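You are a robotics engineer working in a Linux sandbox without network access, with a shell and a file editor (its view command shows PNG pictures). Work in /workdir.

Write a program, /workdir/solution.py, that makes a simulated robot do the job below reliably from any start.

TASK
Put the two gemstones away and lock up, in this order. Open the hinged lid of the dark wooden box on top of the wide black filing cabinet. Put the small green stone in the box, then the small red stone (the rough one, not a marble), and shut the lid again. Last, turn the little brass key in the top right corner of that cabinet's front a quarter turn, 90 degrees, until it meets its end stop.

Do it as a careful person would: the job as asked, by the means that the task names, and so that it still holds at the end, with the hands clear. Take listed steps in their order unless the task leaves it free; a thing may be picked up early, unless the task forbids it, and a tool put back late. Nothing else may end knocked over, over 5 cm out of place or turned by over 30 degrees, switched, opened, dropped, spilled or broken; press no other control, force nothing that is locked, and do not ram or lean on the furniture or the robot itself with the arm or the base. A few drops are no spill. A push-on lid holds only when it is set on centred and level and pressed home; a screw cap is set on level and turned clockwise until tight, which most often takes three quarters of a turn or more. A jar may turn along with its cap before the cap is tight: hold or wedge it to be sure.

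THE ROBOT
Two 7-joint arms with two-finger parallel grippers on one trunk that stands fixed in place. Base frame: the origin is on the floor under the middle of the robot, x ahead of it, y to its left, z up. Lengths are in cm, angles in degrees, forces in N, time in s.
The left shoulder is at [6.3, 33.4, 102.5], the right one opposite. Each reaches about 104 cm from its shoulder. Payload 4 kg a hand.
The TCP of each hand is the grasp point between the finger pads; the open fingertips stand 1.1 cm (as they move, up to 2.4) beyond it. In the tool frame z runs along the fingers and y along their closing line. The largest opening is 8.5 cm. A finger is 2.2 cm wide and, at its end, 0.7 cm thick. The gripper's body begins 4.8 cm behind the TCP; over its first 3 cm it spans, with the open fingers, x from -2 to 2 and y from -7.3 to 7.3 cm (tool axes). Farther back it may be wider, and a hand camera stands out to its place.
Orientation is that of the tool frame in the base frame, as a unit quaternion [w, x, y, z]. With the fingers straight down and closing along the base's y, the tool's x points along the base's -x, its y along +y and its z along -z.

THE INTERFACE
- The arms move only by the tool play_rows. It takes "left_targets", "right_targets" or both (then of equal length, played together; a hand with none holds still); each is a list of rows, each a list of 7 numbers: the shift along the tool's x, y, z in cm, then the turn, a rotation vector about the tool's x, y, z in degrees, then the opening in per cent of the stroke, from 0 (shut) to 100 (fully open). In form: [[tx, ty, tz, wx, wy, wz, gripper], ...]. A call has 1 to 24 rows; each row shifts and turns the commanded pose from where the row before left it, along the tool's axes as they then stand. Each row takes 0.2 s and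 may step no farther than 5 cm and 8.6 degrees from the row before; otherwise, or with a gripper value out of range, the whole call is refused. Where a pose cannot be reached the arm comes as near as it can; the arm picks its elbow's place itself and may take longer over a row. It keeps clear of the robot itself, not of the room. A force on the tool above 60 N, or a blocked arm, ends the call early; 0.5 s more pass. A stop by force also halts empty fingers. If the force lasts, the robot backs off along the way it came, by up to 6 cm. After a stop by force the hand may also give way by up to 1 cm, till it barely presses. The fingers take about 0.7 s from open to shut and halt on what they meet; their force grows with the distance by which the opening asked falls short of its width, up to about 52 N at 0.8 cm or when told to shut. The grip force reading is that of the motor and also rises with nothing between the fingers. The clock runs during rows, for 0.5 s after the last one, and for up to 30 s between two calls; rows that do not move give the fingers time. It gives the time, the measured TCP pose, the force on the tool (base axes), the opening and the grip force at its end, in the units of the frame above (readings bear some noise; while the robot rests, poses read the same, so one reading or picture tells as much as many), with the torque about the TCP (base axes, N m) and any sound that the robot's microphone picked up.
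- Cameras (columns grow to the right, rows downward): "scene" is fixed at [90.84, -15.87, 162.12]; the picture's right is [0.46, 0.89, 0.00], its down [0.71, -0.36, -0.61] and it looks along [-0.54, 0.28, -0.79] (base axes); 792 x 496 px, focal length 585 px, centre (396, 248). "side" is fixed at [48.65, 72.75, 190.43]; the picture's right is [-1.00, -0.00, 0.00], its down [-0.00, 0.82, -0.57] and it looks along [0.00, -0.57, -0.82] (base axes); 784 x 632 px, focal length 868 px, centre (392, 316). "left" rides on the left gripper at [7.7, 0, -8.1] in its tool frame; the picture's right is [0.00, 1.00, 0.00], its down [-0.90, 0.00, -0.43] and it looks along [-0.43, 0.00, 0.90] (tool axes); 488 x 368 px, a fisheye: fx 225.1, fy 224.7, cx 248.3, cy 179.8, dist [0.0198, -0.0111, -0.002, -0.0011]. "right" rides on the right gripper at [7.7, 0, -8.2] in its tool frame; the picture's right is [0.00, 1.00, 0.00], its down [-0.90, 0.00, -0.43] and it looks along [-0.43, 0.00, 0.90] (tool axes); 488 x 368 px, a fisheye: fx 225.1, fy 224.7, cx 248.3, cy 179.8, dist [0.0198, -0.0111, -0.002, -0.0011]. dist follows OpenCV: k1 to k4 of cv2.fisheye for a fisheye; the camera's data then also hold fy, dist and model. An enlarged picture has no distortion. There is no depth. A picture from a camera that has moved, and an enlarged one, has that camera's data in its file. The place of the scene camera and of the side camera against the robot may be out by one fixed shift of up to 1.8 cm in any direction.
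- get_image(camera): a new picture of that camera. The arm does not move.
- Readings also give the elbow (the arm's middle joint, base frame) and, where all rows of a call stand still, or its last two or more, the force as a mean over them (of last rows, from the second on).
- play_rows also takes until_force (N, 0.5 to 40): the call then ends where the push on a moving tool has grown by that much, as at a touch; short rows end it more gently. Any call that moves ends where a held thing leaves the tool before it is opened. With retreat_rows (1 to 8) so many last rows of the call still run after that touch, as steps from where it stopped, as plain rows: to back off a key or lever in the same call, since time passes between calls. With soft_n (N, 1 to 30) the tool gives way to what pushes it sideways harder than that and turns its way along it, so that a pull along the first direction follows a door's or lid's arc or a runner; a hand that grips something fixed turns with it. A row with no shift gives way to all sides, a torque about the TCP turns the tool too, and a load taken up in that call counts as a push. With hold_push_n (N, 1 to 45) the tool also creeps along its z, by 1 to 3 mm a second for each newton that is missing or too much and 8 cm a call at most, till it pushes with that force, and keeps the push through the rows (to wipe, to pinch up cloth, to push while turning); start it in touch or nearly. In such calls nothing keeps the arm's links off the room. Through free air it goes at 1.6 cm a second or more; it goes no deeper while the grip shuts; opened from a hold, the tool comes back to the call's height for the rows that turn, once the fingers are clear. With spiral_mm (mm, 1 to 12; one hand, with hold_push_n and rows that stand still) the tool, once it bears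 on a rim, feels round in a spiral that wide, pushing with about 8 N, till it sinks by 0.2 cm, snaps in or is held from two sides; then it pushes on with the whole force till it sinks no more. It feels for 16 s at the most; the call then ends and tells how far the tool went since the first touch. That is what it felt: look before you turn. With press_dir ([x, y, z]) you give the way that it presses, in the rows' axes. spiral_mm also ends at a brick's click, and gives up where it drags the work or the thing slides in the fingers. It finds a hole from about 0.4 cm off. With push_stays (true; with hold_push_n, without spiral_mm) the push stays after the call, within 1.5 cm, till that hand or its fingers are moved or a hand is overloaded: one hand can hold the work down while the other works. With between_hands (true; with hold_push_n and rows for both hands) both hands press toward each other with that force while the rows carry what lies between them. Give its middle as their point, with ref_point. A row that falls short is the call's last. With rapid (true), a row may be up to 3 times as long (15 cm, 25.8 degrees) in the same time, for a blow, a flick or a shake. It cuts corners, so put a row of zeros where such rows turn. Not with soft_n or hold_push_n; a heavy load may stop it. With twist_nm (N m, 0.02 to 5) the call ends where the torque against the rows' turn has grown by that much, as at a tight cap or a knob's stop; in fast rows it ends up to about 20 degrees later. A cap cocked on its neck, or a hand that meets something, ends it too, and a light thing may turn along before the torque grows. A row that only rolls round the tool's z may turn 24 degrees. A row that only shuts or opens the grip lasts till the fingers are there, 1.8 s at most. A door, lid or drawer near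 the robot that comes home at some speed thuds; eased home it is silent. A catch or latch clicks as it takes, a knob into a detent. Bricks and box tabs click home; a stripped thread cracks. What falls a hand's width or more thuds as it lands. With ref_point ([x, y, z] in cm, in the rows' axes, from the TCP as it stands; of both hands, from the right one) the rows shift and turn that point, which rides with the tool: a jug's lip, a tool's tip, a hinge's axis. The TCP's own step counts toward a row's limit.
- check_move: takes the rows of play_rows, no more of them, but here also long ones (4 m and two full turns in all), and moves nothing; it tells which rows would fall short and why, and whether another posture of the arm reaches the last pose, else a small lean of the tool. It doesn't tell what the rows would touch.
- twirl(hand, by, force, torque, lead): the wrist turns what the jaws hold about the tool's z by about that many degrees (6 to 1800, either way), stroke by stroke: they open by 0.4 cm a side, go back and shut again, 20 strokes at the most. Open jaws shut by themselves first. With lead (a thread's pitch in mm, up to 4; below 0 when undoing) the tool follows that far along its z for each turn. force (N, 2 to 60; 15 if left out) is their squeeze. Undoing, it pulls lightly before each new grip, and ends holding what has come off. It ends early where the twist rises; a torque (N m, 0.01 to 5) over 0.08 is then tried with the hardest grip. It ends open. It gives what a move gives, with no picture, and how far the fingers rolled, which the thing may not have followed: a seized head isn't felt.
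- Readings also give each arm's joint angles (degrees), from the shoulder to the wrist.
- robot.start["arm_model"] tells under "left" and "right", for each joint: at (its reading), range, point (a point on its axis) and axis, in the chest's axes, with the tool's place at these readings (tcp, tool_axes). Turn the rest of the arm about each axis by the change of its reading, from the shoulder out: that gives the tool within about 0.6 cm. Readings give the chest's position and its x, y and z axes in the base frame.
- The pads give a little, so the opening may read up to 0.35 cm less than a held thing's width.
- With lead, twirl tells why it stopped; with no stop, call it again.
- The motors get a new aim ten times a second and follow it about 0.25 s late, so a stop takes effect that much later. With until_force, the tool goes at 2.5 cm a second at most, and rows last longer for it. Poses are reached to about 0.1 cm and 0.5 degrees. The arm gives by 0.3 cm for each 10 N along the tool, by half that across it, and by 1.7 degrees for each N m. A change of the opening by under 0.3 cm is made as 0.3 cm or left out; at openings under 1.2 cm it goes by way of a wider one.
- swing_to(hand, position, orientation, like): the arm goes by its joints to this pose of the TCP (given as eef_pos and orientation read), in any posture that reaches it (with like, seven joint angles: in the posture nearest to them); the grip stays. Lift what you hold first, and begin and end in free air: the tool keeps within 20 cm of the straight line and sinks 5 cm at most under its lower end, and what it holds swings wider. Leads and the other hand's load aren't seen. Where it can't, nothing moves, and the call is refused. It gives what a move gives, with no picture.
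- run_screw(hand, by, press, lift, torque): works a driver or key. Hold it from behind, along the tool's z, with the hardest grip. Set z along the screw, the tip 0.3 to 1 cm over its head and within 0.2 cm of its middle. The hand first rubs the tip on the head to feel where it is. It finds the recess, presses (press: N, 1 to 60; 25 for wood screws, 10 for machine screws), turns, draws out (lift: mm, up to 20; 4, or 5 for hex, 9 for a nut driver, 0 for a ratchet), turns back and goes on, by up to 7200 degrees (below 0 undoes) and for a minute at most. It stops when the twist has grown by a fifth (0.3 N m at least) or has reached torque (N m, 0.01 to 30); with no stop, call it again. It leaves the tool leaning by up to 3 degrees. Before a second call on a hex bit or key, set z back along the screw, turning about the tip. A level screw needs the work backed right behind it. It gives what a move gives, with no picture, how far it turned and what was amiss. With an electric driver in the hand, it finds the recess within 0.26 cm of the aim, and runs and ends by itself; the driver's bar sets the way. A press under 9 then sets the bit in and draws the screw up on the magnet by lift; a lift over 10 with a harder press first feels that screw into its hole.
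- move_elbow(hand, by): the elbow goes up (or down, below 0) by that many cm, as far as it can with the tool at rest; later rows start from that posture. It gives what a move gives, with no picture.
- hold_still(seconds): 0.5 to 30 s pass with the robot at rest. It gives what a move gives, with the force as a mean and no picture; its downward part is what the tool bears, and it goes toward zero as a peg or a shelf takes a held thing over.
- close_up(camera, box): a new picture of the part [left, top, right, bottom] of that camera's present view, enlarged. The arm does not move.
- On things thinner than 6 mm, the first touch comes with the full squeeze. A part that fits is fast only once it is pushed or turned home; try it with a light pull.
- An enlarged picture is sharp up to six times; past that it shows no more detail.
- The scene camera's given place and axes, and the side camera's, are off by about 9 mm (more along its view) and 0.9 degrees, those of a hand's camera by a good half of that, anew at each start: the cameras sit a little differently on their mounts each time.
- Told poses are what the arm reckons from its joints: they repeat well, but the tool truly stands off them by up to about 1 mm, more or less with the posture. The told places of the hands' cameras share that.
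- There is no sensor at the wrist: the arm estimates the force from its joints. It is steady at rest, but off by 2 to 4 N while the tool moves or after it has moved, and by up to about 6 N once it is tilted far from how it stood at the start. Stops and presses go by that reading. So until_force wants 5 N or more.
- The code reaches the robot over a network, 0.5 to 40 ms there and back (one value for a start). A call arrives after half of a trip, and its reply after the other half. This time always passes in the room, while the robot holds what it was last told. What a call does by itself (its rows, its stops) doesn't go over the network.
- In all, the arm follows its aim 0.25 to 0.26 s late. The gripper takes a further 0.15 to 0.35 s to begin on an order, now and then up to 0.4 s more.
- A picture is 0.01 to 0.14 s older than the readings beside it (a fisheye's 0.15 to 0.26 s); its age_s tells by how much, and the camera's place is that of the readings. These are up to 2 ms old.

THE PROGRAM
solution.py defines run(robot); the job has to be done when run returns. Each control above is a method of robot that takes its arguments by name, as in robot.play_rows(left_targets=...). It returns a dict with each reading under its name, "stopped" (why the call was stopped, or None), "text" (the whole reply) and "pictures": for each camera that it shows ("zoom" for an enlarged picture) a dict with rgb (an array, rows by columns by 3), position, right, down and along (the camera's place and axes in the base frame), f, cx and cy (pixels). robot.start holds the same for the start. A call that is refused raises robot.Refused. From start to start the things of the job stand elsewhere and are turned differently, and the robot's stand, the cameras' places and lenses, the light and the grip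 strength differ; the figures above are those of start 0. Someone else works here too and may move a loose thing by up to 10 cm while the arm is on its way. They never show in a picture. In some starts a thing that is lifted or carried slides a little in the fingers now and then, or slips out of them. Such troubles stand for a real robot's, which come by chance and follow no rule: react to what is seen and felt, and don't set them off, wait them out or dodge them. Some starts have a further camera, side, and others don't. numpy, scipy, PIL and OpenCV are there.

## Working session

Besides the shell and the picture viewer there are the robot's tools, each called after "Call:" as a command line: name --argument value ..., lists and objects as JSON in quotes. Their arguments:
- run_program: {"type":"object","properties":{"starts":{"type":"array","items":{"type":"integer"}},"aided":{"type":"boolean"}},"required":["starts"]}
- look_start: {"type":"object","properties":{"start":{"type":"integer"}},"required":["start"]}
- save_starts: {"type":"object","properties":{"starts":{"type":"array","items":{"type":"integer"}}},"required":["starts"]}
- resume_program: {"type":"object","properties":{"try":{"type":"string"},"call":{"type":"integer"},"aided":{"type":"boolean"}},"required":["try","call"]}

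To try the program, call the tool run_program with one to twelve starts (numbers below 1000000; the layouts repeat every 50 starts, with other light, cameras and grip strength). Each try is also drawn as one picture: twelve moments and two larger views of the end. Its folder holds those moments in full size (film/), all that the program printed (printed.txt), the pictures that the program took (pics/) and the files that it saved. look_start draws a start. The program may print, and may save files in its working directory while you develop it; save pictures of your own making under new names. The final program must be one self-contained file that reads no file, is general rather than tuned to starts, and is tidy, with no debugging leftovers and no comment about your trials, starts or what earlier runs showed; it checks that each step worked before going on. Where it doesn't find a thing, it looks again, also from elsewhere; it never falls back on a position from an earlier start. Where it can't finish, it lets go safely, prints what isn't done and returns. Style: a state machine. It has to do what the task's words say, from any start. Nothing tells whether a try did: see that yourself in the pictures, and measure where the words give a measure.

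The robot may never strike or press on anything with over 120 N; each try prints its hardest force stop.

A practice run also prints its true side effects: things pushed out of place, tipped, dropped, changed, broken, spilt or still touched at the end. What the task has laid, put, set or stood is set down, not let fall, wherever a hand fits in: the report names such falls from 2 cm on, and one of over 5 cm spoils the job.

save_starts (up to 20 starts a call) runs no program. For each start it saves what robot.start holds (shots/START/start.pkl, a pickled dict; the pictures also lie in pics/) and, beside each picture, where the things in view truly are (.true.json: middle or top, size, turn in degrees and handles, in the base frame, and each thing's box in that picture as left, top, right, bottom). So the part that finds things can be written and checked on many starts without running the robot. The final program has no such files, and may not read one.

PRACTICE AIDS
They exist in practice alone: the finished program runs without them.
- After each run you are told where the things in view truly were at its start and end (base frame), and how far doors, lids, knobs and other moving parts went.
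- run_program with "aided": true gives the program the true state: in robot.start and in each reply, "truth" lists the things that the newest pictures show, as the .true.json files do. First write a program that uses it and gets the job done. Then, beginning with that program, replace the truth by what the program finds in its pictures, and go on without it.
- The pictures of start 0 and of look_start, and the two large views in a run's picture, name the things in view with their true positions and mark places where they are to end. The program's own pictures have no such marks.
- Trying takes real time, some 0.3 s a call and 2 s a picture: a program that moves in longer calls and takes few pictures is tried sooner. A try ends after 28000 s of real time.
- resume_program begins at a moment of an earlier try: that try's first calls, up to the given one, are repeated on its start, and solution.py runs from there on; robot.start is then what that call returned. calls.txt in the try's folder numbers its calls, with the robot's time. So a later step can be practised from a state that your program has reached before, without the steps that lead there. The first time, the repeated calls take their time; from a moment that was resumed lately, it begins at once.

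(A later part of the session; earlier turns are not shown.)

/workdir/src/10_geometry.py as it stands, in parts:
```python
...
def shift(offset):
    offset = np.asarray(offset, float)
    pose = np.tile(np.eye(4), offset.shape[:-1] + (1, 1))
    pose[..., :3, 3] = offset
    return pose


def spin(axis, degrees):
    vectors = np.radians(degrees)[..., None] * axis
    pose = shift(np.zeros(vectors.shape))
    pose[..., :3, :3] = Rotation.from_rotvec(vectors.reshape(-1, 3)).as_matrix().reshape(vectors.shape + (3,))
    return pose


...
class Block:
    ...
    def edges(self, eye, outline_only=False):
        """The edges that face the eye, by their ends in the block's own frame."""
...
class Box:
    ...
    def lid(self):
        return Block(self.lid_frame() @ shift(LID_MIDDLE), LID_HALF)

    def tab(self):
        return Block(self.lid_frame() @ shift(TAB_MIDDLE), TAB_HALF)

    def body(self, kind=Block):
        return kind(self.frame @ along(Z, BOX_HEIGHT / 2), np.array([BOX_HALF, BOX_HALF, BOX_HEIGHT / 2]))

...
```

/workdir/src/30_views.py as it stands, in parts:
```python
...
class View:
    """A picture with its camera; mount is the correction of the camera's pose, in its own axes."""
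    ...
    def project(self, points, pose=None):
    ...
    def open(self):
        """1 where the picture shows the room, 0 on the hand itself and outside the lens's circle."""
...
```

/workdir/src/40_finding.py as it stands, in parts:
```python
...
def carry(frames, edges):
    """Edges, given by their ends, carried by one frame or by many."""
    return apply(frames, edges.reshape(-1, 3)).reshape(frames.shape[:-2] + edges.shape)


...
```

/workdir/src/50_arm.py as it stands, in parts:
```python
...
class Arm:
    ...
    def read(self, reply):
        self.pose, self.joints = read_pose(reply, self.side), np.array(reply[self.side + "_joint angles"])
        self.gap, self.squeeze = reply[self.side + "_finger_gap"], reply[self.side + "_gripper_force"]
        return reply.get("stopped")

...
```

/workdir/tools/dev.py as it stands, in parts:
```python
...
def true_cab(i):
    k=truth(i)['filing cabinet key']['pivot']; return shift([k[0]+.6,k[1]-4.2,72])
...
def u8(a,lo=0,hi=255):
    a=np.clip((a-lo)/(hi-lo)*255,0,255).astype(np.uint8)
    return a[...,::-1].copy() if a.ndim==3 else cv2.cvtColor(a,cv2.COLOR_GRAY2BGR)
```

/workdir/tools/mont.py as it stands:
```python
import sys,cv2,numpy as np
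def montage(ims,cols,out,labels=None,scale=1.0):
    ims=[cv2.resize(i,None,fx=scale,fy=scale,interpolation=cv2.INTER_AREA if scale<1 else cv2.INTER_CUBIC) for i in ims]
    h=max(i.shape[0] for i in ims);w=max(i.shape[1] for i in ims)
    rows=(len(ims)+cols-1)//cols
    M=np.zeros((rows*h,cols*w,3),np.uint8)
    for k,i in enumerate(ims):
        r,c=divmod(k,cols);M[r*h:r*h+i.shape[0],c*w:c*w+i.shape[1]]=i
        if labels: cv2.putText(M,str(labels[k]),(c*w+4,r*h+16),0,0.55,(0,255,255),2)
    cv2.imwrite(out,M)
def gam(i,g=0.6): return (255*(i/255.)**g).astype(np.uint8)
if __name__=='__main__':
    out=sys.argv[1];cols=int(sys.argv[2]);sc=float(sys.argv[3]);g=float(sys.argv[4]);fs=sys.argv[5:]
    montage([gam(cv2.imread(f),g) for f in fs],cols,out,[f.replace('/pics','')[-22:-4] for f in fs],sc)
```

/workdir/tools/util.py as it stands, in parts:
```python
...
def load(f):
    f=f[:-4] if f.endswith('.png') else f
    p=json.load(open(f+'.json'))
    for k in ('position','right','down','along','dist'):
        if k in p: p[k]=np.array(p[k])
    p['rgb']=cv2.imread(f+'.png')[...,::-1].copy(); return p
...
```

```bash
cd /workdir; cat src/90_dev.py tools/dev.py tools/build.sh; cat runs/009_start4/log.txt | cut -c1-220
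```

```text
# ---- dev only
import pickle, time, traceback
np.set_printoptions(precision=2, suppress=True, linewidth=200)
class Spy:
    def __init__(s, robot):
        s.r=robot; s.start=robot.start; s.Refused=robot.Refused; s.truth={}; s.t=0; s.n=0; s.f=open('log.txt','w'); s.views=[]; s.take(robot.start)
    def take(s,r):
        for t in r.get('truth') or []: s.truth[t['name']]=t
    def log(s,*a): print(f'{s.t:6.1f} #{s.n}',*a,file=s.f,flush=True)
    def __getattr__(s,name):
        def call(**k):
            s.n+=1
            try: r=getattr(s.r,name)(**k)
            except s.Refused as e: s.log('  REFUSED',name,str(e)[:200]); raise
            s.take(r); s.t=r.get('time_s',s.t)
            h=k.get('hand') or ('left' if 'left_targets' in k else 'right')
            if name=='play_rows':
                rows=k[h+'_targets']; snd=[l for l in r['text'].split('\n') if 'sound' in l.lower() or 'heard' in l.lower()]
                s.log('  .rows',h[0],len(rows),f'g{rows[-1][-1]:.0f}','F',r[h+'_contact_force'],'T',r[h+'_wrist_torque'],'gap',r[h+'_finger_gap'],r[h+'_gripper_force'],r['stopped'] or '',*snd)
            if name=='swing_to': s.log('  .swing',h[0],np.array(k['position']).round(),'dq',int(np.abs(np.array(r[h+'_joint angles'])-k['like']).max()),r['stopped'] or '')
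            if name=='check_move' and 'every row' not in r['text']: s.log('  CHECK',r['text'][:400])
            return r
        return call
def _short(x):
    if isinstance(x,Plan): return f'Plan c{x.cost:.1f} gap{x.gap:.1f} {x.detail} q{x.joints.round()}'.replace('np.float64','').replace('np.int64','')
    if isinstance(x,Box):
        v=box_values(x); b=SPY.truth.get('keepsake box'); l=SPY.truth.get('keepsake box lid')
        return f'Box{v}'+(f" err{np.r_[v[:2]-b['centre'][:2],(v[2]+90-b['yaw']+180)%360-180,v[3]-(l['now'] if l else 0)]}" if b else '')
    if isinstance(x,(tuple,list)): return '('+', '.join(map(_short,x[:3]))+')'
    if isinstance(x,Column): return f'Col{x.foot}'
    if isinstance(x,np.ndarray): return str(x[:3,3] if x.shape==(4,4) else x)
    if isinstance(x,float): return f'{x:.2f}'
    return str(x)
CALLS=[]
def _wrap(name):
    f=globals()[name]
    def g(*a,**k):
        import copy
        keep=name[:4] in('find','fit_','meas','spot') and name!='spot_stone'
        if keep: CALLS.append((name,SPY.t,[[getattr(v,'idx',None) for v in x] if isinstance(x,list) and x and isinstance(x[0],View) else x.idx if isinstance(x,View) else _plain(x) for x in a],copy.deepcopy(SPY.truth)))
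        t=time.process_time(); r=f(*a,**k)
        who=a[0].side[0] if isinstance(a[0],Arm) else ''
        st=[x for x in a if isinstance(x,Stone)]; tr=st and SPY.truth.get({'green':'malachite stone','red':'jasper stone'}[st[0].name])
        SPY.log(' ',name,who,f'[{len(CALLS)-1}]' if keep else '',_short(r) if name!='plan_transit' else len(r),*( [st[0].name] if st else []),*(['true',tr['centre'],tr['yaw']] if tr and keep else []),f'{time.process_time()-t:.1f}s'); return r
    globals()[name]=g
def _plain(x):
    if isinstance(x,(Box,Stone,Scene,Column)): return (type(x).__name__,{k:_plain(v) for k,v in vars(x).items()})
    if isinstance(x,dict): return {k:_plain(v) for k,v in x.items()}
    if isinstance(x,list): return [_plain(v) for v in x]
    return x
for _n in 'calibrate find_cabinet find_box fit_box find_goblet find_dish find_stone find_stowed measure_stone spot_key fit_key plan_lid plan_pick plan_stow plan_lay plan_key plan_look plan_transit'.split(): _wrap(_n)
_vinit=View.__init__
def _vi(s,picture,*a,**k):
    _vinit(s,picture,*a,**k); s.idx=len(SPY.views); SPY.views.append((picture,a,k,SPY.t))
View.__init__=_vi
def _state(name):
    f=getattr(Job,name)
    def g(self):
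        SPY.log(name.upper())
        try: return f(self)
        except Trouble as e: SPY.log('TROUBLE',e); raise
    g.__name__=name; setattr(Job,name,g)
for _n in 'prepare survey inspect open_lid shut_lid fetch_stone stow_stone hand_over turn_key recover finish'.split():
    if hasattr(Job,_n): _state(_n)
def run(robot):
    global SPY
    SPY=Spy(robot)
    try: Job(SPY).run()
    except Exception: SPY.log(traceback.format_exc()); print(traceback.format_exc()[-600:])
    finally:
        for p,*_ in SPY.views: p['rgb']=cv2.imencode('.png',p['rgb'])[1] if p['rgb'].ndim==3 else p['rgb']
        pickle.dump((SPY.views,CALLS),open('views.pkl','wb'))
import sys,time,pickle,json,glob,os
sys.path.insert(0,'/workdir/tools')
for _f in sorted(glob.glob('/workdir/src/[0-8]*.py')): exec(compile(open(_f).read(),_f,'exec'))
from mont import montage,gam
np.set_printoptions(precision=2,suppress=True,linewidth=200)
def truth(i):
    T={}
    for f in glob.glob(f'/workdir/shots/{i%50}/pics/*.true.json'):
        for t in json.load(open(f))['things']: T[t['name']]=t
    return T
def true_box(i):
    b=truth(i)['keepsake box']; return Box(shift([*b['centre'][:2],72])@spin(Z,b['yaw']-90.))
def true_cab(i):
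    k=truth(i)['filing cabinet key']['pivot']; return shift([k[0]+.6,k[1]-4.2,72])
def meta(i):
    out={}
    for x in pickle.load(open(f'/workdir/runs/008_start{i}/meta.pkl','rb')):
        T=shift(x['pose'][0]); T[:3,:3]=x['pose'][1]; out[x['tag'],x['hand']]=(x['pic'],T,x['gap'])
    return out
SETS=(0,52,103,64,118,69,78,132)
def u8(a,lo=0,hi=255):
    a=np.clip((a-lo)/(hi-lo)*255,0,255).astype(np.uint8)
    return a[...,::-1].copy() if a.ndim==3 else cv2.cvtColor(a,cv2.COLOR_GRAY2BGR)
#!/bin/bash
cd /workdir
if [ "$1" = final ]; then cat src/[1-8]*.py > solution.py; else cat src/*.py > solution.py; fi
python3 -m py_compile solution.py && wc -l solution.py
   0.0 #0 PREPARE
   0.0 #0   plan_transit r  1 0.0s
   4.8 #1   .swing r [ 35. -25. 116.] dq 0 
   9.5 #2   .swing r [ 34. -33. 112.] dq 1 
  11.4 #3   .rows r 1 g0 F [1.1, 0.8, -0.6] T [-0.19, 0.23, 0.04] gap 0.0 29.3 
  14.0 #6   .rows r 1 g100 F [1.0, 0.7, -0.7] T [-0.18, 0.21, 0.05] gap 8.5 0.2 
  15.1 #8   calibrate   [ 0.02 -0.7   0.35] 0.2s
  15.1 #9   plan_transit l  1 0.0s
  20.0 #10   .swing l [ 37.  22. 114.] dq 0 
  24.4 #11   .swing l [ 34.  33. 112.] dq 1 
  26.0 #12   .rows l 1 g0 F [1.3, -0.8, -1.9] T [-0.09, 0.0, -0.01] gap 0.0 25.9 
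  28.6 #15   .rows l 1 g100 F [1.4, -0.8, -2.0] T [-0.09, 0.0, -0.01] gap 8.5 0.0 
  29.6 #17   calibrate   [ 0.51 -0.25  0.6 ] 0.3s
  29.6 #18   find_cabinet  [0] [ 80.34 -17.78  72.  ] 0.2s
  29.6 #18 SURVEY
  29.6 #18   plan_look r  Plan c3.7 gap0.0 9 q[ 14.  38. -12.  55.   7.  48.   1.] 0.1s
  29.6 #18   plan_transit r  1 0.0s
  32.6 #19   .swing r [ 57. -21. 119.] dq 2 
  35.0 #20   .swing r [ 77.  -6. 111.] dq 0 
  36.1 #22   plan_look r  Plan c4.6 gap0.0 0 q[ 60.  47.  25.  55.  17.  52. -56.] 0.1s
  36.1 #22   plan_transit r  1 0.0s
  38.3 #23   .swing r [ 73.   4. 105.] dq 1 
  40.5 #24   .swing r [ 67.  13. 104.] dq 0 
  41.5 #26   find_cabinet  [1] [ 78.76 -17.62  72.  ] 0.3s
  41.5 #26   find_goblet  [2] (Col[89.29  7.14 72.  ], Col[89.29  7.14 74.  ], Col[89.29  7.14 80.5 ]) 0.1s
  41.5 #26   find_dish  [3] (Col[110.27  15.07  72.  ]) 0.0s
  41.5 #26   fit_box  [5] (Box[121.96   9.77 -28.96   0.  ] err[ 58.16  21.47 142.04   0.  ], 0.26) 0.1s
  41.5 #26   find_box  [5] Box[121.96   9.77 -28.96   0.  ] err[ 58.16  21.47 142.04   0.  ] 0.5s
  41.5 #26   find_stone  [6] [126.51  -0.63  72.92] green true [71.2, 1.9, 72.9] -2.0 0.0s
  41.5 #26   find_stone  [7] [117.77  26.87  72.92] red true [76.7, 18.3, 72.9] 107.0 0.0s
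  41.5 #26 OPEN_LID
  41.5 #26   plan_lid r  None 1.0s
  41.5 #26   plan_lid l  None 0.7s
  41.5 #26 TROUBLE neither arm can get there
  41.5 #26 RECOVER
  45.3 #27 SURVEY
  45.3 #27   plan_look r  Plan c5.0 gap0.0 1 q[15. 56. -4. 31.  2. 56.  2.] 0.1s
  45.3 #27   plan_transit r  1 0.0s
  47.6 #28   .swing r [ 78.   5. 102.] dq 0 
  49.8 #29   .swing r [ 87.  -9. 103.] dq 1 
  50.8 #31   plan_look r  Plan c5.2 gap0.0 0 q[47. 50. -1. 39.  5. 47. -6.] 0.1s
  50.8 #31   plan_transit r  1 0.0s
  53.2 #32   .swing r [ 64.  29. 107.] dq 1 
  54.3 #34   find_goblet  [8] (Col[89.22  7.14 72.  ], Col[89.22  7.14 74.  ], Col[89.22  7.14 80.5 ]) 0.1s
  54.3 #34   find_dish  [9] (Col[110.27  15.07  72.  ]) 0.0s
  54.3 #34   fit_box  [11] (Box[115.38   9.66  -5.59   0.  ] err[ 51.58  21.36 165.41   0.  ], 0.22) 0.2s
  54.3 #34   find_box  [11] Box[115.38   9.66  -5.59   0.  ] err[ 51.58  21.36 165.41   0.  ] 0.6s
  54.3 #34   find_stone  [12] [111.02  25.37  72.92] green true [71.2, 1.9, 72.9] -2.0 0.0s
  54.3 #34   find_stone  [13] [126.27  30.12  72.92] red true [76.7, 18.3, 72.9] 107.0 0.0s
  54.3 #34 OPEN_LID
  54.3 #34   plan_lid r  None 0.7s
  54.3 #34   plan_lid l  None 0.7s
  54.3 #34 TROUBLE neither arm can get there
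  54.3 #34 RECOVER
  57.7 #35 SURVEY
  57.7 #35   plan_look r  Plan c5.5 gap0.0 2 q[18. 46. -5. 53.  2. 37.  2.] 0.1s
  57.7 #35   plan_transit r  1 0.0s
  59.8 #36   .swing r [ 83.  -3. 105.] dq 1 
  60.9 #38   plan_look r  Plan c9.8 gap0.0 0 q[ 55.  62.  51.  24.  -1.  50. -48.] 0.1s
  60.9 #38   plan_look r  Plan c9.6 gap0.0 3 q[ 26.  51. -12.  31.  -7.  40.  19.] 0.1s
  60.9 #38   plan_look l  Plan c8.6 gap0.0 5 q[ 16.  53.   6.  43.   4.  43. -13.] 0.1s
  60.9 #38   plan_transit r  1 0.0s
  63.7 #39   .swing r [ 61. -20. 117.] dq 0 
  66.2 #40   .swing r [ 34. -33. 112.] dq 0 
  66.2 #40   plan_transit l  1 0.0s
  68.2 #41   .swing l [ 54.  29. 118.] dq 1 
  70.3 #42   .swing l [ 74.  24. 114.] dq 2 
  72.3 #43   .swing l [ 89.  16. 101.] dq 0 
  73.3 #45   find_goblet  [14] (Col[88.77  7.11 72.  ], Col[88.77  7.11 74.  ], Col[88.77  7.11 80.5 ]) 0.1s
  73.3 #45   find_dish  [15] (Col[110.56  -6.53  72.  ]) 0.0s
  73.3 #45   fit_box  [17] (Box[120.56   4.54  -1.5    0.  ] err[ 56.76  16.24 169.5    0.  ], 0.17) 0.1s
  73.3 #45   find_box  [17] None 0.5s
  73.3 #45   plan_look l  Plan c12.1 gap0.0 11 q[ 16.  22.   2.  90.  29.  45. -57.] 0.1s
  73.3 #45   plan_look r  Plan c11.3 gap0.0 4 q[  8.  43.   3.  77.   6.  24. -12.] 0.1s
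  73.3 #45   plan_look l  Plan c12.3 gap0.0 15 q[32. 53. -3. 51.  2. 60.  2.] 0.1s
  73.3 #45   plan_transit l  1 0.0s
  76.4 #46   .swing l [ 74.  23. 114.] dq 0 
  78.4 #47   .swing l [ 54.  29. 118.] dq 0 
  80.3 #48   .swing l [ 34.  33. 112.] dq 0 
  80.3 #48   plan_transit r  1 0.0s
  82.7 #49   .swing r [ 59. -30. 111.] dq 1 
  85.1 #50   .swing r [ 80. -27.  93.] dq 1 
  86.1 #52   find_goblet  [18] (Col[88.77  7.11 72.  ], Col[88.77  7.11 74.  ], Col[88.77  7.11 80.5 ]) 0.2s
  86.1 #52   find_dish  [19] (Col[110.86  -6.23  72.  ]) 0.0s
  86.1 #52   fit_box  [21] (Box[ 122.8   -16.76 -174.02    0.  ] err[59.   -5.06 -3.02  0.  ], 0.16) 0.2s
  86.1 #52   find_box  [21] None 0.8s
  86.1 #52   plan_look r  Plan c12.6 gap0.0 0 q[ 33.  61. -11.  40.   3.  53.  14.] 0.1s
  86.1 #52   plan_look r  Plan c12.4 gap0.0 0 q[ 33.  61. -11.  40.   3.  53.  14.] 0.1s
  86.1 #52   plan_look l  Plan c12.7 gap0.0 10 q[ 16.  29.   8.  79.  22.  47. -49.] 0.1s
  86.1 #52   plan_transit r  1 0.0s
  89.7 #53   .swing r [69. 18. 90.] dq 1 
  90.8 #55   find_goblet  [22] (Col[88.52  7.71 72.  ], Col[88.52  7.71 74.  ], Col[88.52  7.71 80.5 ]) 0.2s
  90.8 #55   find_dish  [23] (Col[110.27  14.17  72.  ]) 0.0s
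  90.8 #55   fit_box  [25] (Box[ 122.8   -16.76 -174.02    0.  ] err[59.   -5.06 -3.02  0.  ], 0.16) 0.2s
  90.8 #55   find_box  [25] None 0.9s
  90.8 #55   plan_look r  Plan c15.1 gap0.0 2 q[ 11.  71.  10.  23.  -1.  26. -10.] 0.1s
  90.8 #55   plan_look r  Plan c14.7 gap0.0 1 q[ 31.  55.  18.  28.   8.  25. -23.] 0.1s
  90.8 #55   plan_look l  Plan c16.1 gap0.0 21 q[13. 54. -5. 26.  6. 40. -1.] 0.1s
  90.8 #55   plan_transit r  1 0.0s
  94.7 #56   .swing r [ 94.   3. 123.] dq 3 
  95.8 #58   find_goblet  [26] (Col[88.51  7.68 72.  ], Col[88.51  7.68 74.  ], Col[88.51  7.68 80.5 ]) 0.3s
  95.8 #58   find_dish  [27] (Col[110.27  14.47  72.  ]) 0.0s
  95.8 #58   fit_box  [29] (Box[123.07   9.89 -45.9    0.  ] err[ 59.27  21.59 125.1    0.  ], 0.14) 0.3s
  95.8 #58   find_box  [29] None 1.2s
  95.8 #58 TROUBLE the box is not in sight
  95.8 #58 RECOVER
  98.3 #59 SURVEY
  98.3 #59   plan_look r  Plan c5.2 gap0.0 0 q[ 14.  53. -10.  33.  -1.  55.  14.] 0.1s
  98.3 #59   plan_transit r  1 0.0s
 101.1 #60   .swing r [ 85.  -4. 106.] dq 0 
 102.1 #62   plan_look r  Plan c7.7 gap0.0 2 q[ 37.  58.   6.  28.   3.  56. -13.] 0.1s
 102.1 #62   plan_transit r  1 0.0s
 104.3 #63   .swing r [ 78.  14. 103.] dq 0 
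 105.3 #65   find_goblet  [30] (Col[89.16  7.24 72.  ], Col[89.16  7.24 74.  ], Col[89.16  7.24 80.5 ]) 0.1s
 105.3 #65   find_dish  [31] (Col[110.27  15.97  72.  ]) 0.0s
 105.3 #65   fit_box  [33] (Box[123.1    7.38 -49.04   0.  ] err[ 59.3   19.08 121.96   0.  ], 0.22) 0.1s
 105.3 #65   find_box  [33] Box[123.1    7.38 -49.04   0.  ] err[ 59.3   19.08 121.96   0.  ] 0.5s
 105.3 #65   find_stone  [34] None green true [71.2, 1.9, 72.9] -2.0 0.0s
 105.3 #65   find_stone  [35] [126.02  30.12  72.92] red true [76.7, 18.3, 72.9] 107.0 0.0s
 105.3 #65 OPEN_LID
 105.3 #65   plan_lid r  None 0.7s
 105.3 #65   plan_lid l  None 0.7s
 105.3 #65 TROUBLE neither arm can get there
 105.3 #65 RECOVER
 108.6 #66 SURVEY
 108.6 #66   plan_look r  Plan c5.1 gap0.0 1 q[17. 61. -1. 17. -7. 62. 11.] 0.1s
 108.6 #66   plan_transit r  1 0.0s
 110.7 #67   .swing r [ 88.  -4. 106.] dq 3 
 111.7 #69   plan_look r  Plan c7.7 gap0.0 12 q[27. 58. -6. 31. -3. 56. 13.] 0.1s
 111.7 #69   plan_transit r  1 0.0s
 113.9 #70   .swing r [ 79.  11. 101.] dq 0 
 114.9 #72   find_goblet  [36] (Col[89.1   7.25 72.  ], Col[89.1   7.25 74.  ], Col[89.1   7.25 80.5 ]) 0.1s
 114.9 #72   find_dish  [37] (Col[110.57  15.37  72.  ]) 0.0s
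 114.9 #72   fit_box  [39] (Box[119.42   8.39   8.67   0.  ] err[ 55.62  20.09 179.67   0.  ], 0.26) 0.2s
 114.9 #72   find_box  [39] Box[119.42   8.39   8.67   0.  ] err[ 55.62  20.09 179.67   0.  ] 0.6s
 114.9 #72   find_stone  [40] [128.26   0.37  72.92] green true [71.2, 1.9, 72.9] -2.0 0.0s
 114.9 #72   find_stone  [41] [126.52  30.12  72.92] red true [76.7, 18.3, 72.9] 107.0 0.0s
 114.9 #72 OPEN_LID
 114.9 #72   plan_lid r  None 0.7s
 114.9 #72   plan_lid l  None 0.7s
 114.9 #72 TROUBLE neither arm can get there
 114.9 #72 RECOVER
 118.3 #73 SURVEY
 118.3 #73   plan_look r  Plan c5.2 gap0.0 8 q[15. 52. -6. 35. -5. 54. 16.] 0.1s
 118.3 #73   plan_transit r  1 0.0s
 119.8 #74   .swing r [ 85.  -4. 106.] dq 1 
 120.8 #76   plan_look r  Plan c8.3 gap0.0 1 q[ 42.  47.  -2.  56.  55.  28. -63.] 0.1s
 120.8 #76   plan_transit r  1 0.0s
 126.4 #77   .swing r [ 77.  17. 109.] dq 2 
 127.4 #79   find_goblet  [42] (Col[89.23  6.93 72.  ], Col[89.23  6.93 74.  ], Col[89.23  6.93 80.5 ]) 0.1s
 127.4 #79   find_dish  [43] (Col[110.57  15.67  72.  ]) 0.0s
 127.4 #79   fit_box  [45] (Box[120.2    9.01 -26.7    0.  ] err[ 56.4   20.71 144.3    0.  ], 0.24) 0.2s
 127.4 #79   find_box  [45] Box[120.2    9.01 -26.7    0.  ] err[ 56.4   20.71 144.3    0.  ] 0.6s
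 127.4 #79   find_stone  [46] None green true [71.2, 1.9, 72.9] -2.0 0.0s
 127.4 #79   find_stone  [47] [125.77  30.12  72.92] red true [76.7, 18.3, 72.9] 107.0 0.0s
 127.4 #79 OPEN_LID
 127.4 #79   plan_lid r  None 0.7s
 127.4 #79   plan_lid l  None 0.7s
 127.4 #79 TROUBLE neither arm can get there
 127.4 #79 FINISH
 127.4 #79 RECOVER
 130.8 #80   plan_transit r  1 0.0s
 133.4 #81   .swing r [ 63. -18. 120.] dq 3 
 135.9 #82   .swing r [ 34. -33. 112.] dq 0 
```

```bash
cd /workdir; cat tools/mont.py; cat >> tools/dev.py <<'EOF'
class Run:
    def __init__(s,d):
        s.raw,s.calls=pickle.load(open(f'/workdir/runs/{d}/views.pkl','rb')); s.cache={}
    def view(s,i):
        if i not in s.cache:
            p,a,k,t=s.raw[i]; p=dict(p); p['rgb']=cv2.imdecode(p['rgb'],1) if p['rgb'].ndim<3 else p['rgb']
            v=View(p,*a,**k); v.t=t; v.idx=i; s.cache[i]=v
        return s.cache[i]
    def un(s,x):
        if isinstance(x,tuple) and len(x)==2 and isinstance(x[1],dict) and isinstance(x[0],str): return globals()[x[0]](**{k:s.un(v) for k,v in x[1].items()})
        if isinstance(x,dict): return {k:s.un(v) for k,v in x.items()}
        if isinstance(x,list): return [s.un(v) for v in x]
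        return x
    def args(s,n):
        name,t,a,tr=s.calls[n]; a=list(a)
        a[0]=[s.view(i) for i in a[0]] if isinstance(a[0],list) else s.view(a[0])
        return [a[0]]+[s.un(x) for x in a[1:]]
    def truth(s,n): return s.calls[n][3]
    def tbox(s,n):
        T=s.truth(n); b=T['keepsake box']; l=T.get('keepsake box lid')
        return Box(shift([*b['centre'][:2],72])@spin(Z,b['yaw']-90.),float(l['now']) if l else 0.)
def img(v,g=0.6,s=1):
    im=u8(255*(np.clip(v.rgb,0,255)/255)**g)
    return cv2.resize(im,None,fx=s,fy=s,interpolation=cv2.INTER_CUBIC) if s!=1 else im
def draw(im,v,edges,c=(0,255,0),s=1):
    for e in np.asarray(edges).reshape(-1,2,3):
        p=(v.project(np.linspace(e[0],e[1],8))+.5)*s-.5
        cv2.polylines(im,[np.round(p.clip(-5000,5000)*8).astype(np.int32)],False,c,1,cv2.LINE_AA,3)
    return im
def drawbox(im,v,b,c=(0,255,0),s=1):
    for bl in (b.body(),b.lid(),b.tab()): draw(im,v,carry(bl.frame,bl.edges(v.eye)),c,s)
    return im
def sheet(ims,name,cols=3,h=None):
    h=h or max(i.shape[0] for i in ims)
    ims=[cv2.resize(i,(int(i.shape[1]*h/i.shape[0]),h),interpolation=cv2.INTER_AREA) if i.shape[0]!=h else i for i in ims]
    rows=[np.hstack(ims[k:k+cols]) for k in range(0,len(ims),cols)]; w=max(r.shape[1] for r in rows)
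    cv2.imwrite('/workdir/view/'+name+'.jpg',np.vstack([np.pad(r,((0,0),(0,w-r.shape[1]),(0,0))) for r in rows]),[1,90])
EOF
cat > /tmp/a.py <<'EOF'
exec(open('/workdir/tools/dev.py').read())
R=Run('009_start4')
vs=R.args(1)[0]; vs0=R.args(0)[0]
ims=[]
E=np.array([[(0, 0, 0), (0, 47, 0)], [(0, 0, 0), (50, 0, 0)]],float)
for v in vs0+vs[:2]:
    im=img(v); draw(im,v,carry(true_cab(4),E)); draw(im,v,carry(shift([80.3,-17.8,72]),E),(0,0,255)); ims.append(im)
sheet(ims,'a')
EOF
python3 /tmp/a.py
```

```text
import sys,cv2,numpy as np
def montage(ims,cols,out,labels=None,scale=1.0):
    ims=[cv2.resize(i,None,fx=scale,fy=scale,interpolation=cv2.INTER_AREA if scale<1 else cv2.INTER_CUBIC) for i in ims]
    h=max(i.shape[0] for i in ims);w=max(i.shape[1] for i in ims)
    rows=(len(ims)+cols-1)//cols
    M=np.zeros((rows*h,cols*w,3),np.uint8)
    for k,i in enumerate(ims):
        r,c=divmod(k,cols);M[r*h:r*h+i.shape[0],c*w:c*w+i.shape[1]]=i
        if labels: cv2.putText(M,str(labels[k]),(c*w+4,r*h+16),0,0.55,(0,255,255),2)
    cv2.imwrite(out,M)
def gam(i,g=0.6): return (255*(i/255.)**g).astype(np.uint8)
if __name__=='__main__':
    out=sys.argv[1];cols=int(sys.argv[2]);sc=float(sys.argv[3]);g=float(sys.argv[4]);fs=sys.argv[5:]
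    montage([gam(cv2.imread(f),g) for f in fs],cols,out,[f.replace('/pics','')[-22:-4] for f in fs],sc)
```

View /workdir/view/a.jpg

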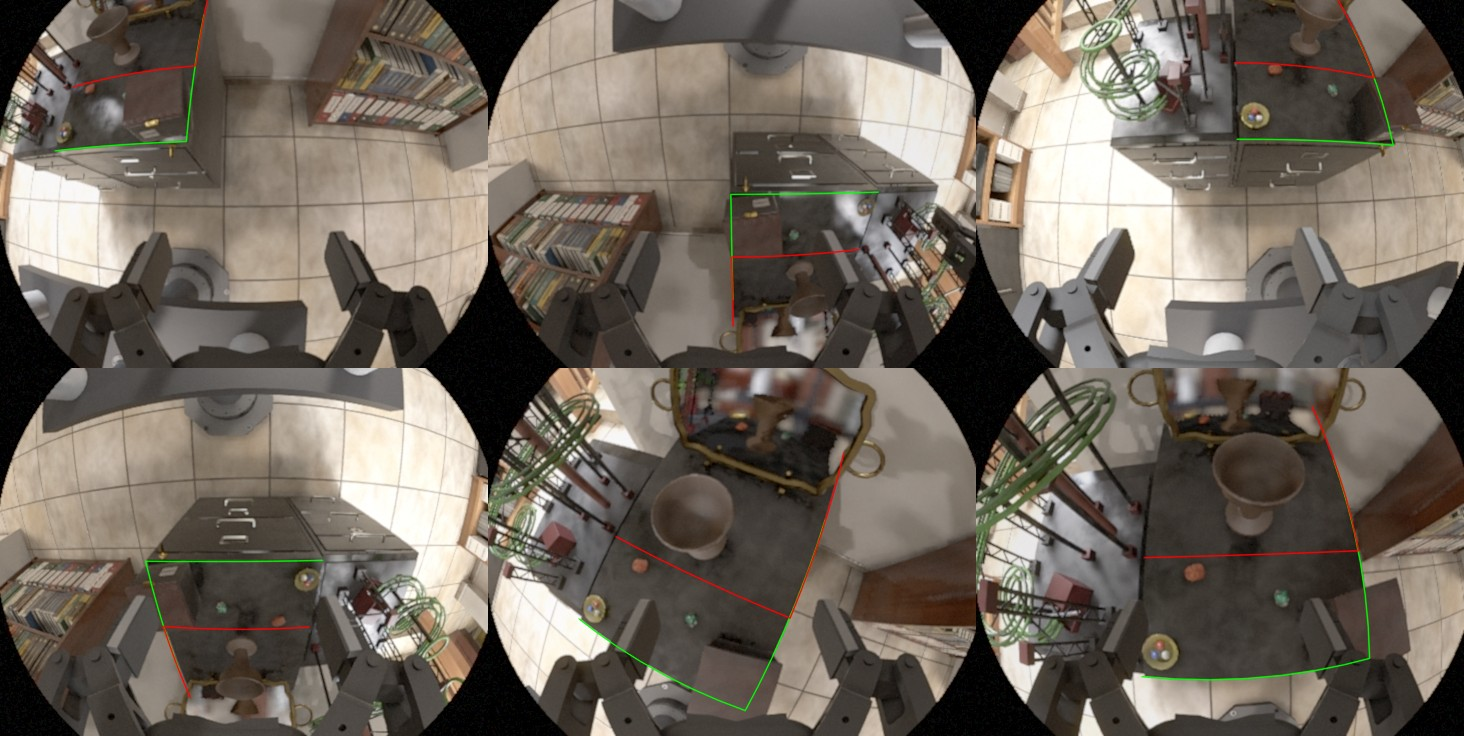

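```bash
cd /workdir; grep -v -e '\.swing' -e plan_transit -e plan_look runs/009_start0/log.txt | cut -c1-190 | head -150
```

```text
   0.0 #0 PREPARE
  11.0 #3   .rows r 1 g0 F [-0.5, 2.9, -0.9] T [-0.2, -0.13, -0.23] gap 0.0 40.3 
  13.8 #6   .rows r 1 g100 F [-0.4, 2.9, -0.9] T [-0.19, -0.12, -0.22] gap 8.48 0.0 
  14.8 #8   calibrate   [-0.55 -0.06  0.38] 0.3s
  26.2 #12   .rows l 1 g0 F [-2.6, 2.8, 1.0] T [-0.32, -0.21, -0.29] gap 0.0 41.0 
  29.0 #15   .rows l 1 g100 F [-2.7, 2.7, 0.9] T [-0.3, -0.23, -0.28] gap 8.52 0.0 
  30.0 #17   calibrate   [-0.17 -0.15 -0.15] 0.2s
  30.0 #18   find_cabinet  [0] [ 55.81 -12.71  72.  ] 0.2s
  30.0 #18 SURVEY
  39.2 #25   find_cabinet  [1] [ 55.78 -12.97  72.  ] 0.2s
  39.2 #25   find_goblet  [2] (Col[88.63 12.1  72.  ], Col[88.63 12.1  74.  ], Col[88.63 12.1  80.5 ]) 0.1s
  39.2 #25   find_dish  [3] (Col[61.58 29.32 72.  ]) 0.0s
  39.2 #25   fit_box  [5] (Box[ 64.93   1.24 -77.05   0.  ] err[-0.27  0.04 -0.05  0.  ], 0.39) 0.1s
  39.2 #25   find_box  [5] Box[ 64.93   1.24 -77.05   0.  ] err[-0.27  0.04 -0.05  0.  ] 0.6s
  39.2 #25   find_stone  [6] [61.1  18.02 72.92] green true [61.2, 18.2, 72.9] -66.0 0.0s
  39.2 #25   find_stone  [7] [74.11 19.49 72.92] red true [74.3, 19.9, 72.9] 22.0 0.0s
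  39.2 #25 OPEN_LID
  39.2 #25   plan_lid r  Plan c1.8 gap4.2 (Pinch(roll=0.0, lean=0, pitches=((72.0), (124.0)), pivot=(14.95, 0.0, 0.4), bite=(0.8, 0.3)), 97) q[-16.  81. -30.  33. -37.  95. -68.] 0.6s
  46.5 #28   .rows r 1 g49 F [-0.7, 0.8, 1.8] T [-0.31, -0.02, -0.09] gap 4.17 0.1 
  47.5 #30   fit_box  [8] (Box[ 64.82   2.1  -76.61   0.  ] err[-0.38  0.9   0.39  0.  ], 0.63) 0.0s
  48.7 #31   .rows r 3 g49 F [0.2, -0.2, 2.2] T [-0.34, -0.21, -0.03] gap 4.17 0.2 
  49.7 #33   fit_box  [9] (Box[ 64.94   1.91 -77.21   0.  ] err[-0.26  0.71 -0.21  0.  ], 0.50) 0.1s
  52.2 #35   .rows r 9 g49 F [0.1, -1.6, 4.5] T [-0.52, -0.28, -0.03] gap 4.17 0.2 
  53.8 #36   .rows r 1 g33 F [0.8, -1.1, 3.0] T [-0.37, -0.07, 0.07] gap 2.99 20.0 
  59.1 #37   .rows r 24 g33 F [0.3, -1.0, -4.3] T [-0.11, -0.08, 0.07] gap 2.99 20.1 
  60.2 #38   .rows r 1 g49 F [-0.6, 0.2, 0.7] T [-0.08, -0.12, 0.06] gap 4.17 0.1 
  61.1 #39   .rows r 2 g49 F [1.1, 1.7, 0.8] T [-0.26, 0.21, 0.13] gap 4.17 0.0 
  61.1 #39 INSPECT
  67.9 #41   .rows r 1 g100 F [0.4, 1.3, -1.0] T [-0.1, -0.01, -0.03] gap 8.52 0.1 
  68.9 #44   fit_box  [10] (Box[ 64.55   2.87 -77.27  97.38] err[-0.15 -0.33 -0.27  5.08], 0.40) 0.2s
  68.9 #44   find_stowed  [11] None green true [61.2, 18.2, 72.9] -66.0 0.0s
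  68.9 #44   find_stowed  [12] None red true [74.3, 19.9, 72.9] 22.0 0.0s
  68.9 #44 FETCH_STONE
  68.9 #44   plan_pick r  Plan c1.4 gap5.0 ((170.0), (-20)) q[ 47.  64. -15.  44.  34.  67. 105.] green 0.2s
  68.9 #44   plan_stow r  Plan c0.5 gap2.7 0.014782279707502228 q[ 30.  52.  -7.  54.  12.  61. -65.] green 0.6s
  80.7 #48   .rows r 1 g59 F [-0.8, 0.8, 0.8] T [-0.23, -0.06, 0.0] gap 5.0 0.0 
  81.7 #50   measure_stone  [13] ([61.14 18.06 72.92], 38.76) green true [61.2, 18.2, 72.9] -66.0 0.0s
  81.7 #50   plan_pick r  Plan c2.7 gap5.5 ((168.75671213766188), (-20)) q[ 48.  65. -15.  42.  34.  68. 104.] green 0.2s
  83.0 #51   .rows r 1 g65 F [-0.7, 0.8, 0.8] T [-0.24, -0.05, 0.02] gap 5.53 0.2 
  84.5 #52   .rows r 4 g65 F [0.4, 0.8, -0.6] T [-0.03, -0.03, -0.01] gap 5.53 0.0 
  86.4 #53   .rows r 7 g65 F [0.2, 0.1, -0.1] T [-0.12, 0.01, 0.23] gap 5.53 0.0 
  88.2 #54   .rows r 1 g0 F [0.3, 0.2, 0.0] T [-0.18, -0.05, 0.16] gap 3.2 52.2 
  89.7 #55   .rows r 5 g0 F [1.1, 1.5, -1.4] T [-0.11, 0.21, -0.12] gap 3.2 51.8 
  89.7 #55 STOW_STONE
  89.7 #55   plan_stow r  Plan c0.7 gap3.2 0.043856029002050385 q[ 22.  64. -16.  29.  -1.  89. 122.] green 0.6s
  98.1 #60   fit_box  [14] (Box[ 65.16   3.28 -75.15  92.51] err[0.46 0.08 1.85 0.21], 0.62) 0.1s
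  99.7 #61   .rows r 5 g0 F [-0.3, 0.5, 0.2] T [-0.12, -0.11, 0.09] gap 3.2 51.9 
 103.7 #62   .rows r 17 g0 F [-0.1, 0.2, -0.4] T [0.03, -0.11, 0.12] gap 3.2 51.8 stopped in row 17 (right hand): the force on the tool changed by as much as was asked; the commanded pose no
 104.8 #63   .rows r 1 g48 F [0.1, 0.5, -0.4] T [-0.05, -0.11, 0.15] gap 4.11 0.0 
 107.0 #64   .rows r 8 g48 F [0.1, 0.1, -0.7] T [-0.06, -0.05, 0.07] gap 4.11 0.1 
 107.0 #64 INSPECT
 116.6 #66   .rows r 1 g100 F [-0.5, 0.7, -0.1] T [-0.06, -0.06, 0.04] gap 8.52 0.0 
 117.6 #69   fit_box  [15] (Box[ 64.72   3.25 -77.81  91.38] err[ 0.02  0.05 -0.81 -0.92], 0.35) 0.2s
 117.6 #69   find_stowed  [16] [62.41  5.41 73.67] green true [62.5, 5.7, 73.8] -77.0 0.0s
 117.6 #69   find_stowed  [17] None red true [74.3, 19.9, 72.9] 22.0 0.0s
 117.6 #69 FETCH_STONE
 117.6 #69   plan_pick r  Plan c3.7 gap5.5 ((350.0), (50)) q[ 61.  74.  10.  42.  47.  54. -95.] red 0.1s
 117.6 #69   plan_stow r  Plan c0.3 gap3.1 0.001230725015477982 q[ 33.  56.  -4.  43.  10.  76. -68.] red 0.6s
 128.9 #73   .rows r 1 g65 F [1.2, 2.6, -0.1] T [-0.14, 0.16, -0.22] gap 5.53 0.1 
 129.9 #75   measure_stone  [18] ([74.07 19.85 72.92], 13.16) red true [74.3, 19.9, 72.9] 22.0 0.0s
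 129.9 #75   plan_pick r  Plan c3.7 gap5.5 ((353.16044003808975), (50)) q[ 61.  72.  12.  48.  48.  48. -95.] red 0.1s
 131.5 #76   .rows r 4 g65 F [0.2, 1.9, -0.8] T [-0.11, 0.01, -0.12] gap 5.53 0.1 
 133.6 #77   .rows r 8 g65 F [-0.6, 3.0, 1.1] T [-0.31, 0.04, -0.26] gap 5.53 0.0 
 135.3 #78   .rows r 1 g0 F [-1.0, 2.4, -0.4] T [-0.19, -0.08, -0.19] gap 0.0 39.6 
 136.8 #79   .rows r 5 g0 F [-0.3, 3.2, -1.0] T [-0.24, 0.06, -0.31] gap 0.0 39.3 
 136.8 #79 TROUBLE the stone is not in the fingers
 136.8 #79 RECOVER
 137.8 #80 SURVEY
 147.8 #84   .rows r 1 g100 F [-0.1, 1.8, 0.0] T [-0.33, 0.13, -0.11] gap 8.48 0.1 
 152.8 #89   find_goblet  [19] (Col[88.94 12.1  72.  ], Col[88.94 12.1  74.  ], Col[88.94 12.1  80.5 ]) 0.1s
 152.8 #89   find_dish  [20] (Col[61.88 29.62 72.  ]) 0.0s
 152.8 #89   fit_box  [22] (Box[101.63  22.8   71.69 107.67] err[ 36.93  19.6  148.69  15.37], 0.13) 0.1s
 152.8 #89   find_box  [22] None 1.4s
 161.7 #94   find_goblet  [23] (Col[88.94 12.1  72.  ], Col[88.94 12.1  74.  ], Col[88.94 12.1  80.5 ]) 0.2s
 161.7 #94   find_dish  [24] (Col[61.88 29.62 72.  ]) 0.0s
 161.7 #94   fit_box  [26] (Box[ 64.32   3.76 -76.97  89.85] err[-0.38  0.56  0.03 -2.45], 0.48) 0.1s
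 161.7 #94   find_box  [26] Box[ 64.32   3.76 -76.97  89.85] err[-0.38  0.56  0.03 -2.45] 2.1s
 161.7 #94   find_stone  [27] [74.6  14.74 72.92] red true [74.4, 14.5, 72.9] 8.0 0.0s
 161.7 #94 INSPECT
 170.7 #100   fit_box  [28] (Box[ 64.58   3.26 -77.71  95.3 ] err[-0.12  0.06 -0.71  3.  ], 0.39) 0.1s
 170.7 #100   find_stowed  [29] [62.46  5.46 73.67] green true [62.5, 5.7, 73.8] -77.0 0.0s
 170.7 #100   find_stowed  [30] None red true [74.4, 14.5, 72.9] 8.0 0.0s
 170.7 #100 FETCH_STONE
 170.7 #100   plan_pick r  None red 0.1s
 170.7 #100   plan_pick l  Plan c6.0 gap6.0 ((83.16044003808972), (-10)) q[ 10.  69.  -1.  28.  -9.  83. -92.] red 0.3s
 170.7 #100   plan_stow l  Plan c0.6 gap3.1 0.023899687069529437 q[23. 48. -9. 63.  7. 63.  0.] red 0.6s
 186.5 #107   .rows l 1 g70 F [-1.4, 2.0, -1.0] T [-0.29, -0.47, 0.14] gap 6.04 0.1 
 187.5 #109   measure_stone  [31] ([74.32 14.78 72.92], 54.68) red true [74.4, 14.5, 72.9] 8.0 0.0s
 187.5 #109   plan_pick l  Plan c3.6 gap5.5 ((84.67640559014069), (-10)) q[ 11.  67.   4.  31. -14.  81. -92.] red 0.3s
 188.9 #110   .rows l 1 g65 F [-1.5, 2.1, -1.2] T [-0.31, -0.47, 0.14] gap 5.53 0.1 
 190.1 #111   .rows l 3 g65 F [-2.6, 2.3, 0.4] T [-0.42, -0.42, 0.13] gap 5.53 0.0 
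 192.0 #112   .rows l 7 g65 F [-1.8, 2.8, -1.7] T [-0.53, -0.43, 0.14] gap 5.53 0.0 
 193.8 #113   .rows l 1 g0 F [-2.0, 3.0, -1.2] T [-0.66, -0.34, 0.31] gap 3.84 51.7 
 195.6 #114   .rows l 3 g0 F [-1.4, 3.1, -1.3] T [-0.62, -0.18, 0.06] gap 3.84 52.0 
 195.6 #114 STOW_STONE
 195.6 #114   plan_stow l  Plan c0.5 gap3.8 0.008576910154440703 q[28. 52. -1. 52.  2. 72.  6.] red 0.6s
 207.0 #119   fit_box  [32] (Box[ 64.32   3.44 -77.68  95.1 ] err[-0.38  0.24 -0.68  2.8 ], 0.66) 0.0s
 208.5 #120   .rows l 4 g0 F [-1.2, 1.3, -1.9] T [-0.19, -0.21, -0.07] gap 3.81 51.4 
 212.6 #121   .rows l 16 g0 F [-2.4, 1.6, 0.3] T [-0.42, -0.37, -0.06] gap 3.81 51.1 stopped in row 16 (left hand): the force on the tool changed by as much as was asked; the commanded pose 
 213.5 #122   .rows l 1 g55 F [-2.3, 1.6, 0.1] T [-0.42, -0.35, -0.06] gap 4.76 0.0 
 215.4 #123   .rows l 7 g55 F [-2.4, 1.5, -1.5] T [-0.1, -0.31, -0.11] gap 4.76 0.1 
 215.4 #123 INSPECT
 220.4 #125   .rows l 1 g100 F [-3.2, 1.9, -2.3] T [-0.46, -0.44, -0.07] gap 8.52 0.0 
 221.4 #128   fit_box  [33] (Box[ 64.22   3.22 -78.68  95.84] err[-0.48  0.02 -1.68  3.54], 0.33) 0.2s
 221.4 #128   find_stowed  [34] [62.26  5.89 73.67] green true [62.5, 5.7, 73.8] -77.0 0.0s
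 221.4 #128   find_stowed  [35] [65.2   3.42 73.67] red true [65.4, 3.2, 73.6] -108.0 0.0s
 221.4 #128 SHUT_LID
 221.4 #128   plan_lid r  Plan c2.2 gap4.2 (Pinch(roll=180.0, lean=0, pitches=((133.0), (88.0)), pivot=(15.07, 0.0, 0.27), bite=(0.8, 0.4)), 0) q[ 12.  55. -30.  27. -11.  90.  72.] 0.3s
 236.0 #134   .rows r 1 g49 F [0.6, 1.0, 0.1] T [-0.24, -0.02, 0.16] gap 4.2 0.1 
 237.0 #136   fit_box  [36] (Box[ 64.42   3.04 -77.42  95.38] err[-0.28 -0.16 -0.42  3.08], 0.24) 0.0s
 237.0 #136 TROUBLE the box is not where it was
 237.0 #136 RECOVER
 238.1 #137 SURVEY
 242.3 #139   .rows r 1 g100 F [1.4, 3.7, 0.3] T [-0.53, 0.29, -0.12] gap 8.52 0.1 
 246.8 #144   find_goblet  [37] (Col[89.07 11.71 72.  ], Col[89.07 11.71 74.  ], Col[89.07 11.71 80.5 ]) 0.1s
 246.8 #144   find_dish  [38] (Col[61.88 29.92 72.  ]) 0.0s
 246.8 #144   fit_box  [40] (Box[ 64.63   2.91 -77.75  92.75] err[-0.07 -0.29 -0.75  0.45], 0.45) 0.1s
 246.8 #144   find_box  [40] Box[ 64.63   2.91 -77.75  92.75] err[-0.07 -0.29 -0.75  0.45] 1.4s
 246.8 #144 INSPECT
 251.8 #148   fit_box  [41] (Box[ 64.54   3.05 -79.5   92.1 ] err[-0.16 -0.15 -2.5  -0.2 ], 0.36) 0.1s
 251.8 #148   find_stowed  [42] [62.46  5.51 73.67] green true [62.5, 5.7, 73.8] -77.0 0.0s
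 251.8 #148   find_stowed  [43] [65.33  3.19 73.67] red true [65.4, 3.2, 73.6] -108.0 0.0s
 251.8 #148 SHUT_LID
 251.8 #148   plan_lid r  Plan c1.7 gap4.2 (Pinch(roll=0.0, lean=0, pitches=((133.0), (88.0)), pivot=(15.07, 0.0, 0.27), bite=(0.8, 0.4)), 0) q[  12.   53.  -16.   33.  -28.   87. -101.] 0.4
 259.3 #150   .rows r 1 g49 F [-1.0, 1.4, 0.3] T [-0.31, -0.06, -0.05] gap 4.2 0.1 
 260.3 #152   fit_box  [44] (Box[ 64.84   3.52 -77.47  89.69] err[ 0.14  0.32 -0.47 -2.61], 0.35) 0.1s
 262.3 #153   .rows r 3 g49 F [0.4, 0.5, 0.7] T [-0.1, -0.07, 0.01] gap 4.2 0.0 
 263.3 #155   fit_box  [45] (Box[ 64.87   3.52 -77.39  89.61] err[ 0.17  0.32 -0.39 -2.69], 0.35) 0.1s
 265.7 #157   .rows r 8 g49 F [0.5, 0.1, 1.3] T [-0.12, 0.03, 0.15] gap 4.2 0.0 
 266.8 #158   .rows r 1 g33 F [-1.6, 0.5, 0.4] T [0.06, -0.01, 0.17] gap 2.92 4.5 
 266.8 #158 TROUBLE the fingers missed the tab
 266.8 #158 RECOVER
 268.9 #160   .rows r 1 g46 F [0.6, 0.5, -0.5] T [0.01, 0.05, 0.08] gap 3.88 0.1 
 271.1 #161   .rows r 5 g46 F [1.0, 1.3, 0.5] T [-0.26, -0.02, -0.02] gap 3.88 0.0 
 271.1 #161 SURVEY
 279.6 #163   .rows r 1 g100 F [0.1, 1.9, -0.6] T [-0.26, 0.03, -0.13] gap 8.52 0.0 
 283.8 #168   find_goblet  [46] (Col[89.   12.12 72.  ], Col[89.   12.12 74.  ], Col[89.   12.12 80.5 ]) 0.1s
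 283.8 #168   find_dish  [47] (Col[62.18 29.01 72.  ]) 0.0s
 283.8 #168   fit_box  [49] (Box[111.54   5.4  -69.76  70.96] err[ 46.74   2.1    8.24 -21.14], 0.26) 0.1s
 283.8 #168   find_box  [49] Box[111.54   5.4  -69.76  70.96] err[ 46.74   2.1    8.24 -21.14] 1.3s
 283.8 #168 INSPECT
 289.5 #172   fit_box  [50] (Box[111.39   6.14 -72.24  65.64] err[ 46.59   2.84   5.76 -26.46], 0.08) 0.2s
 289.5 #172 TROUBLE the box is not where it was
 289.5 #172 RECOVER
 290.8 #173 SURVEY
 298.9 #179   find_goblet  [51] (Col[89.09 11.78 72.  ], Col[89.09 11.78 74.  ], Col[89.09 11.78 80.5 ]) 0.1s
 298.9 #179   find_dish  [52] (Col[61.88 29.32 72.  ]) 0.0s
 298.9 #179   fit_box  [54] (Box[ 102.1   -12.83 -135.56   66.2 ] err[ 37.3  -16.13 -57.56 -25.9 ], 0.27) 0.1s
 298.9 #179   find_box  [54] Box[ 102.1   -12.83 -135.56   66.2 ] err[ 37.3  -16.13 -57.56 -25.9 ] 1.6s
 298.9 #179 INSPECT
```

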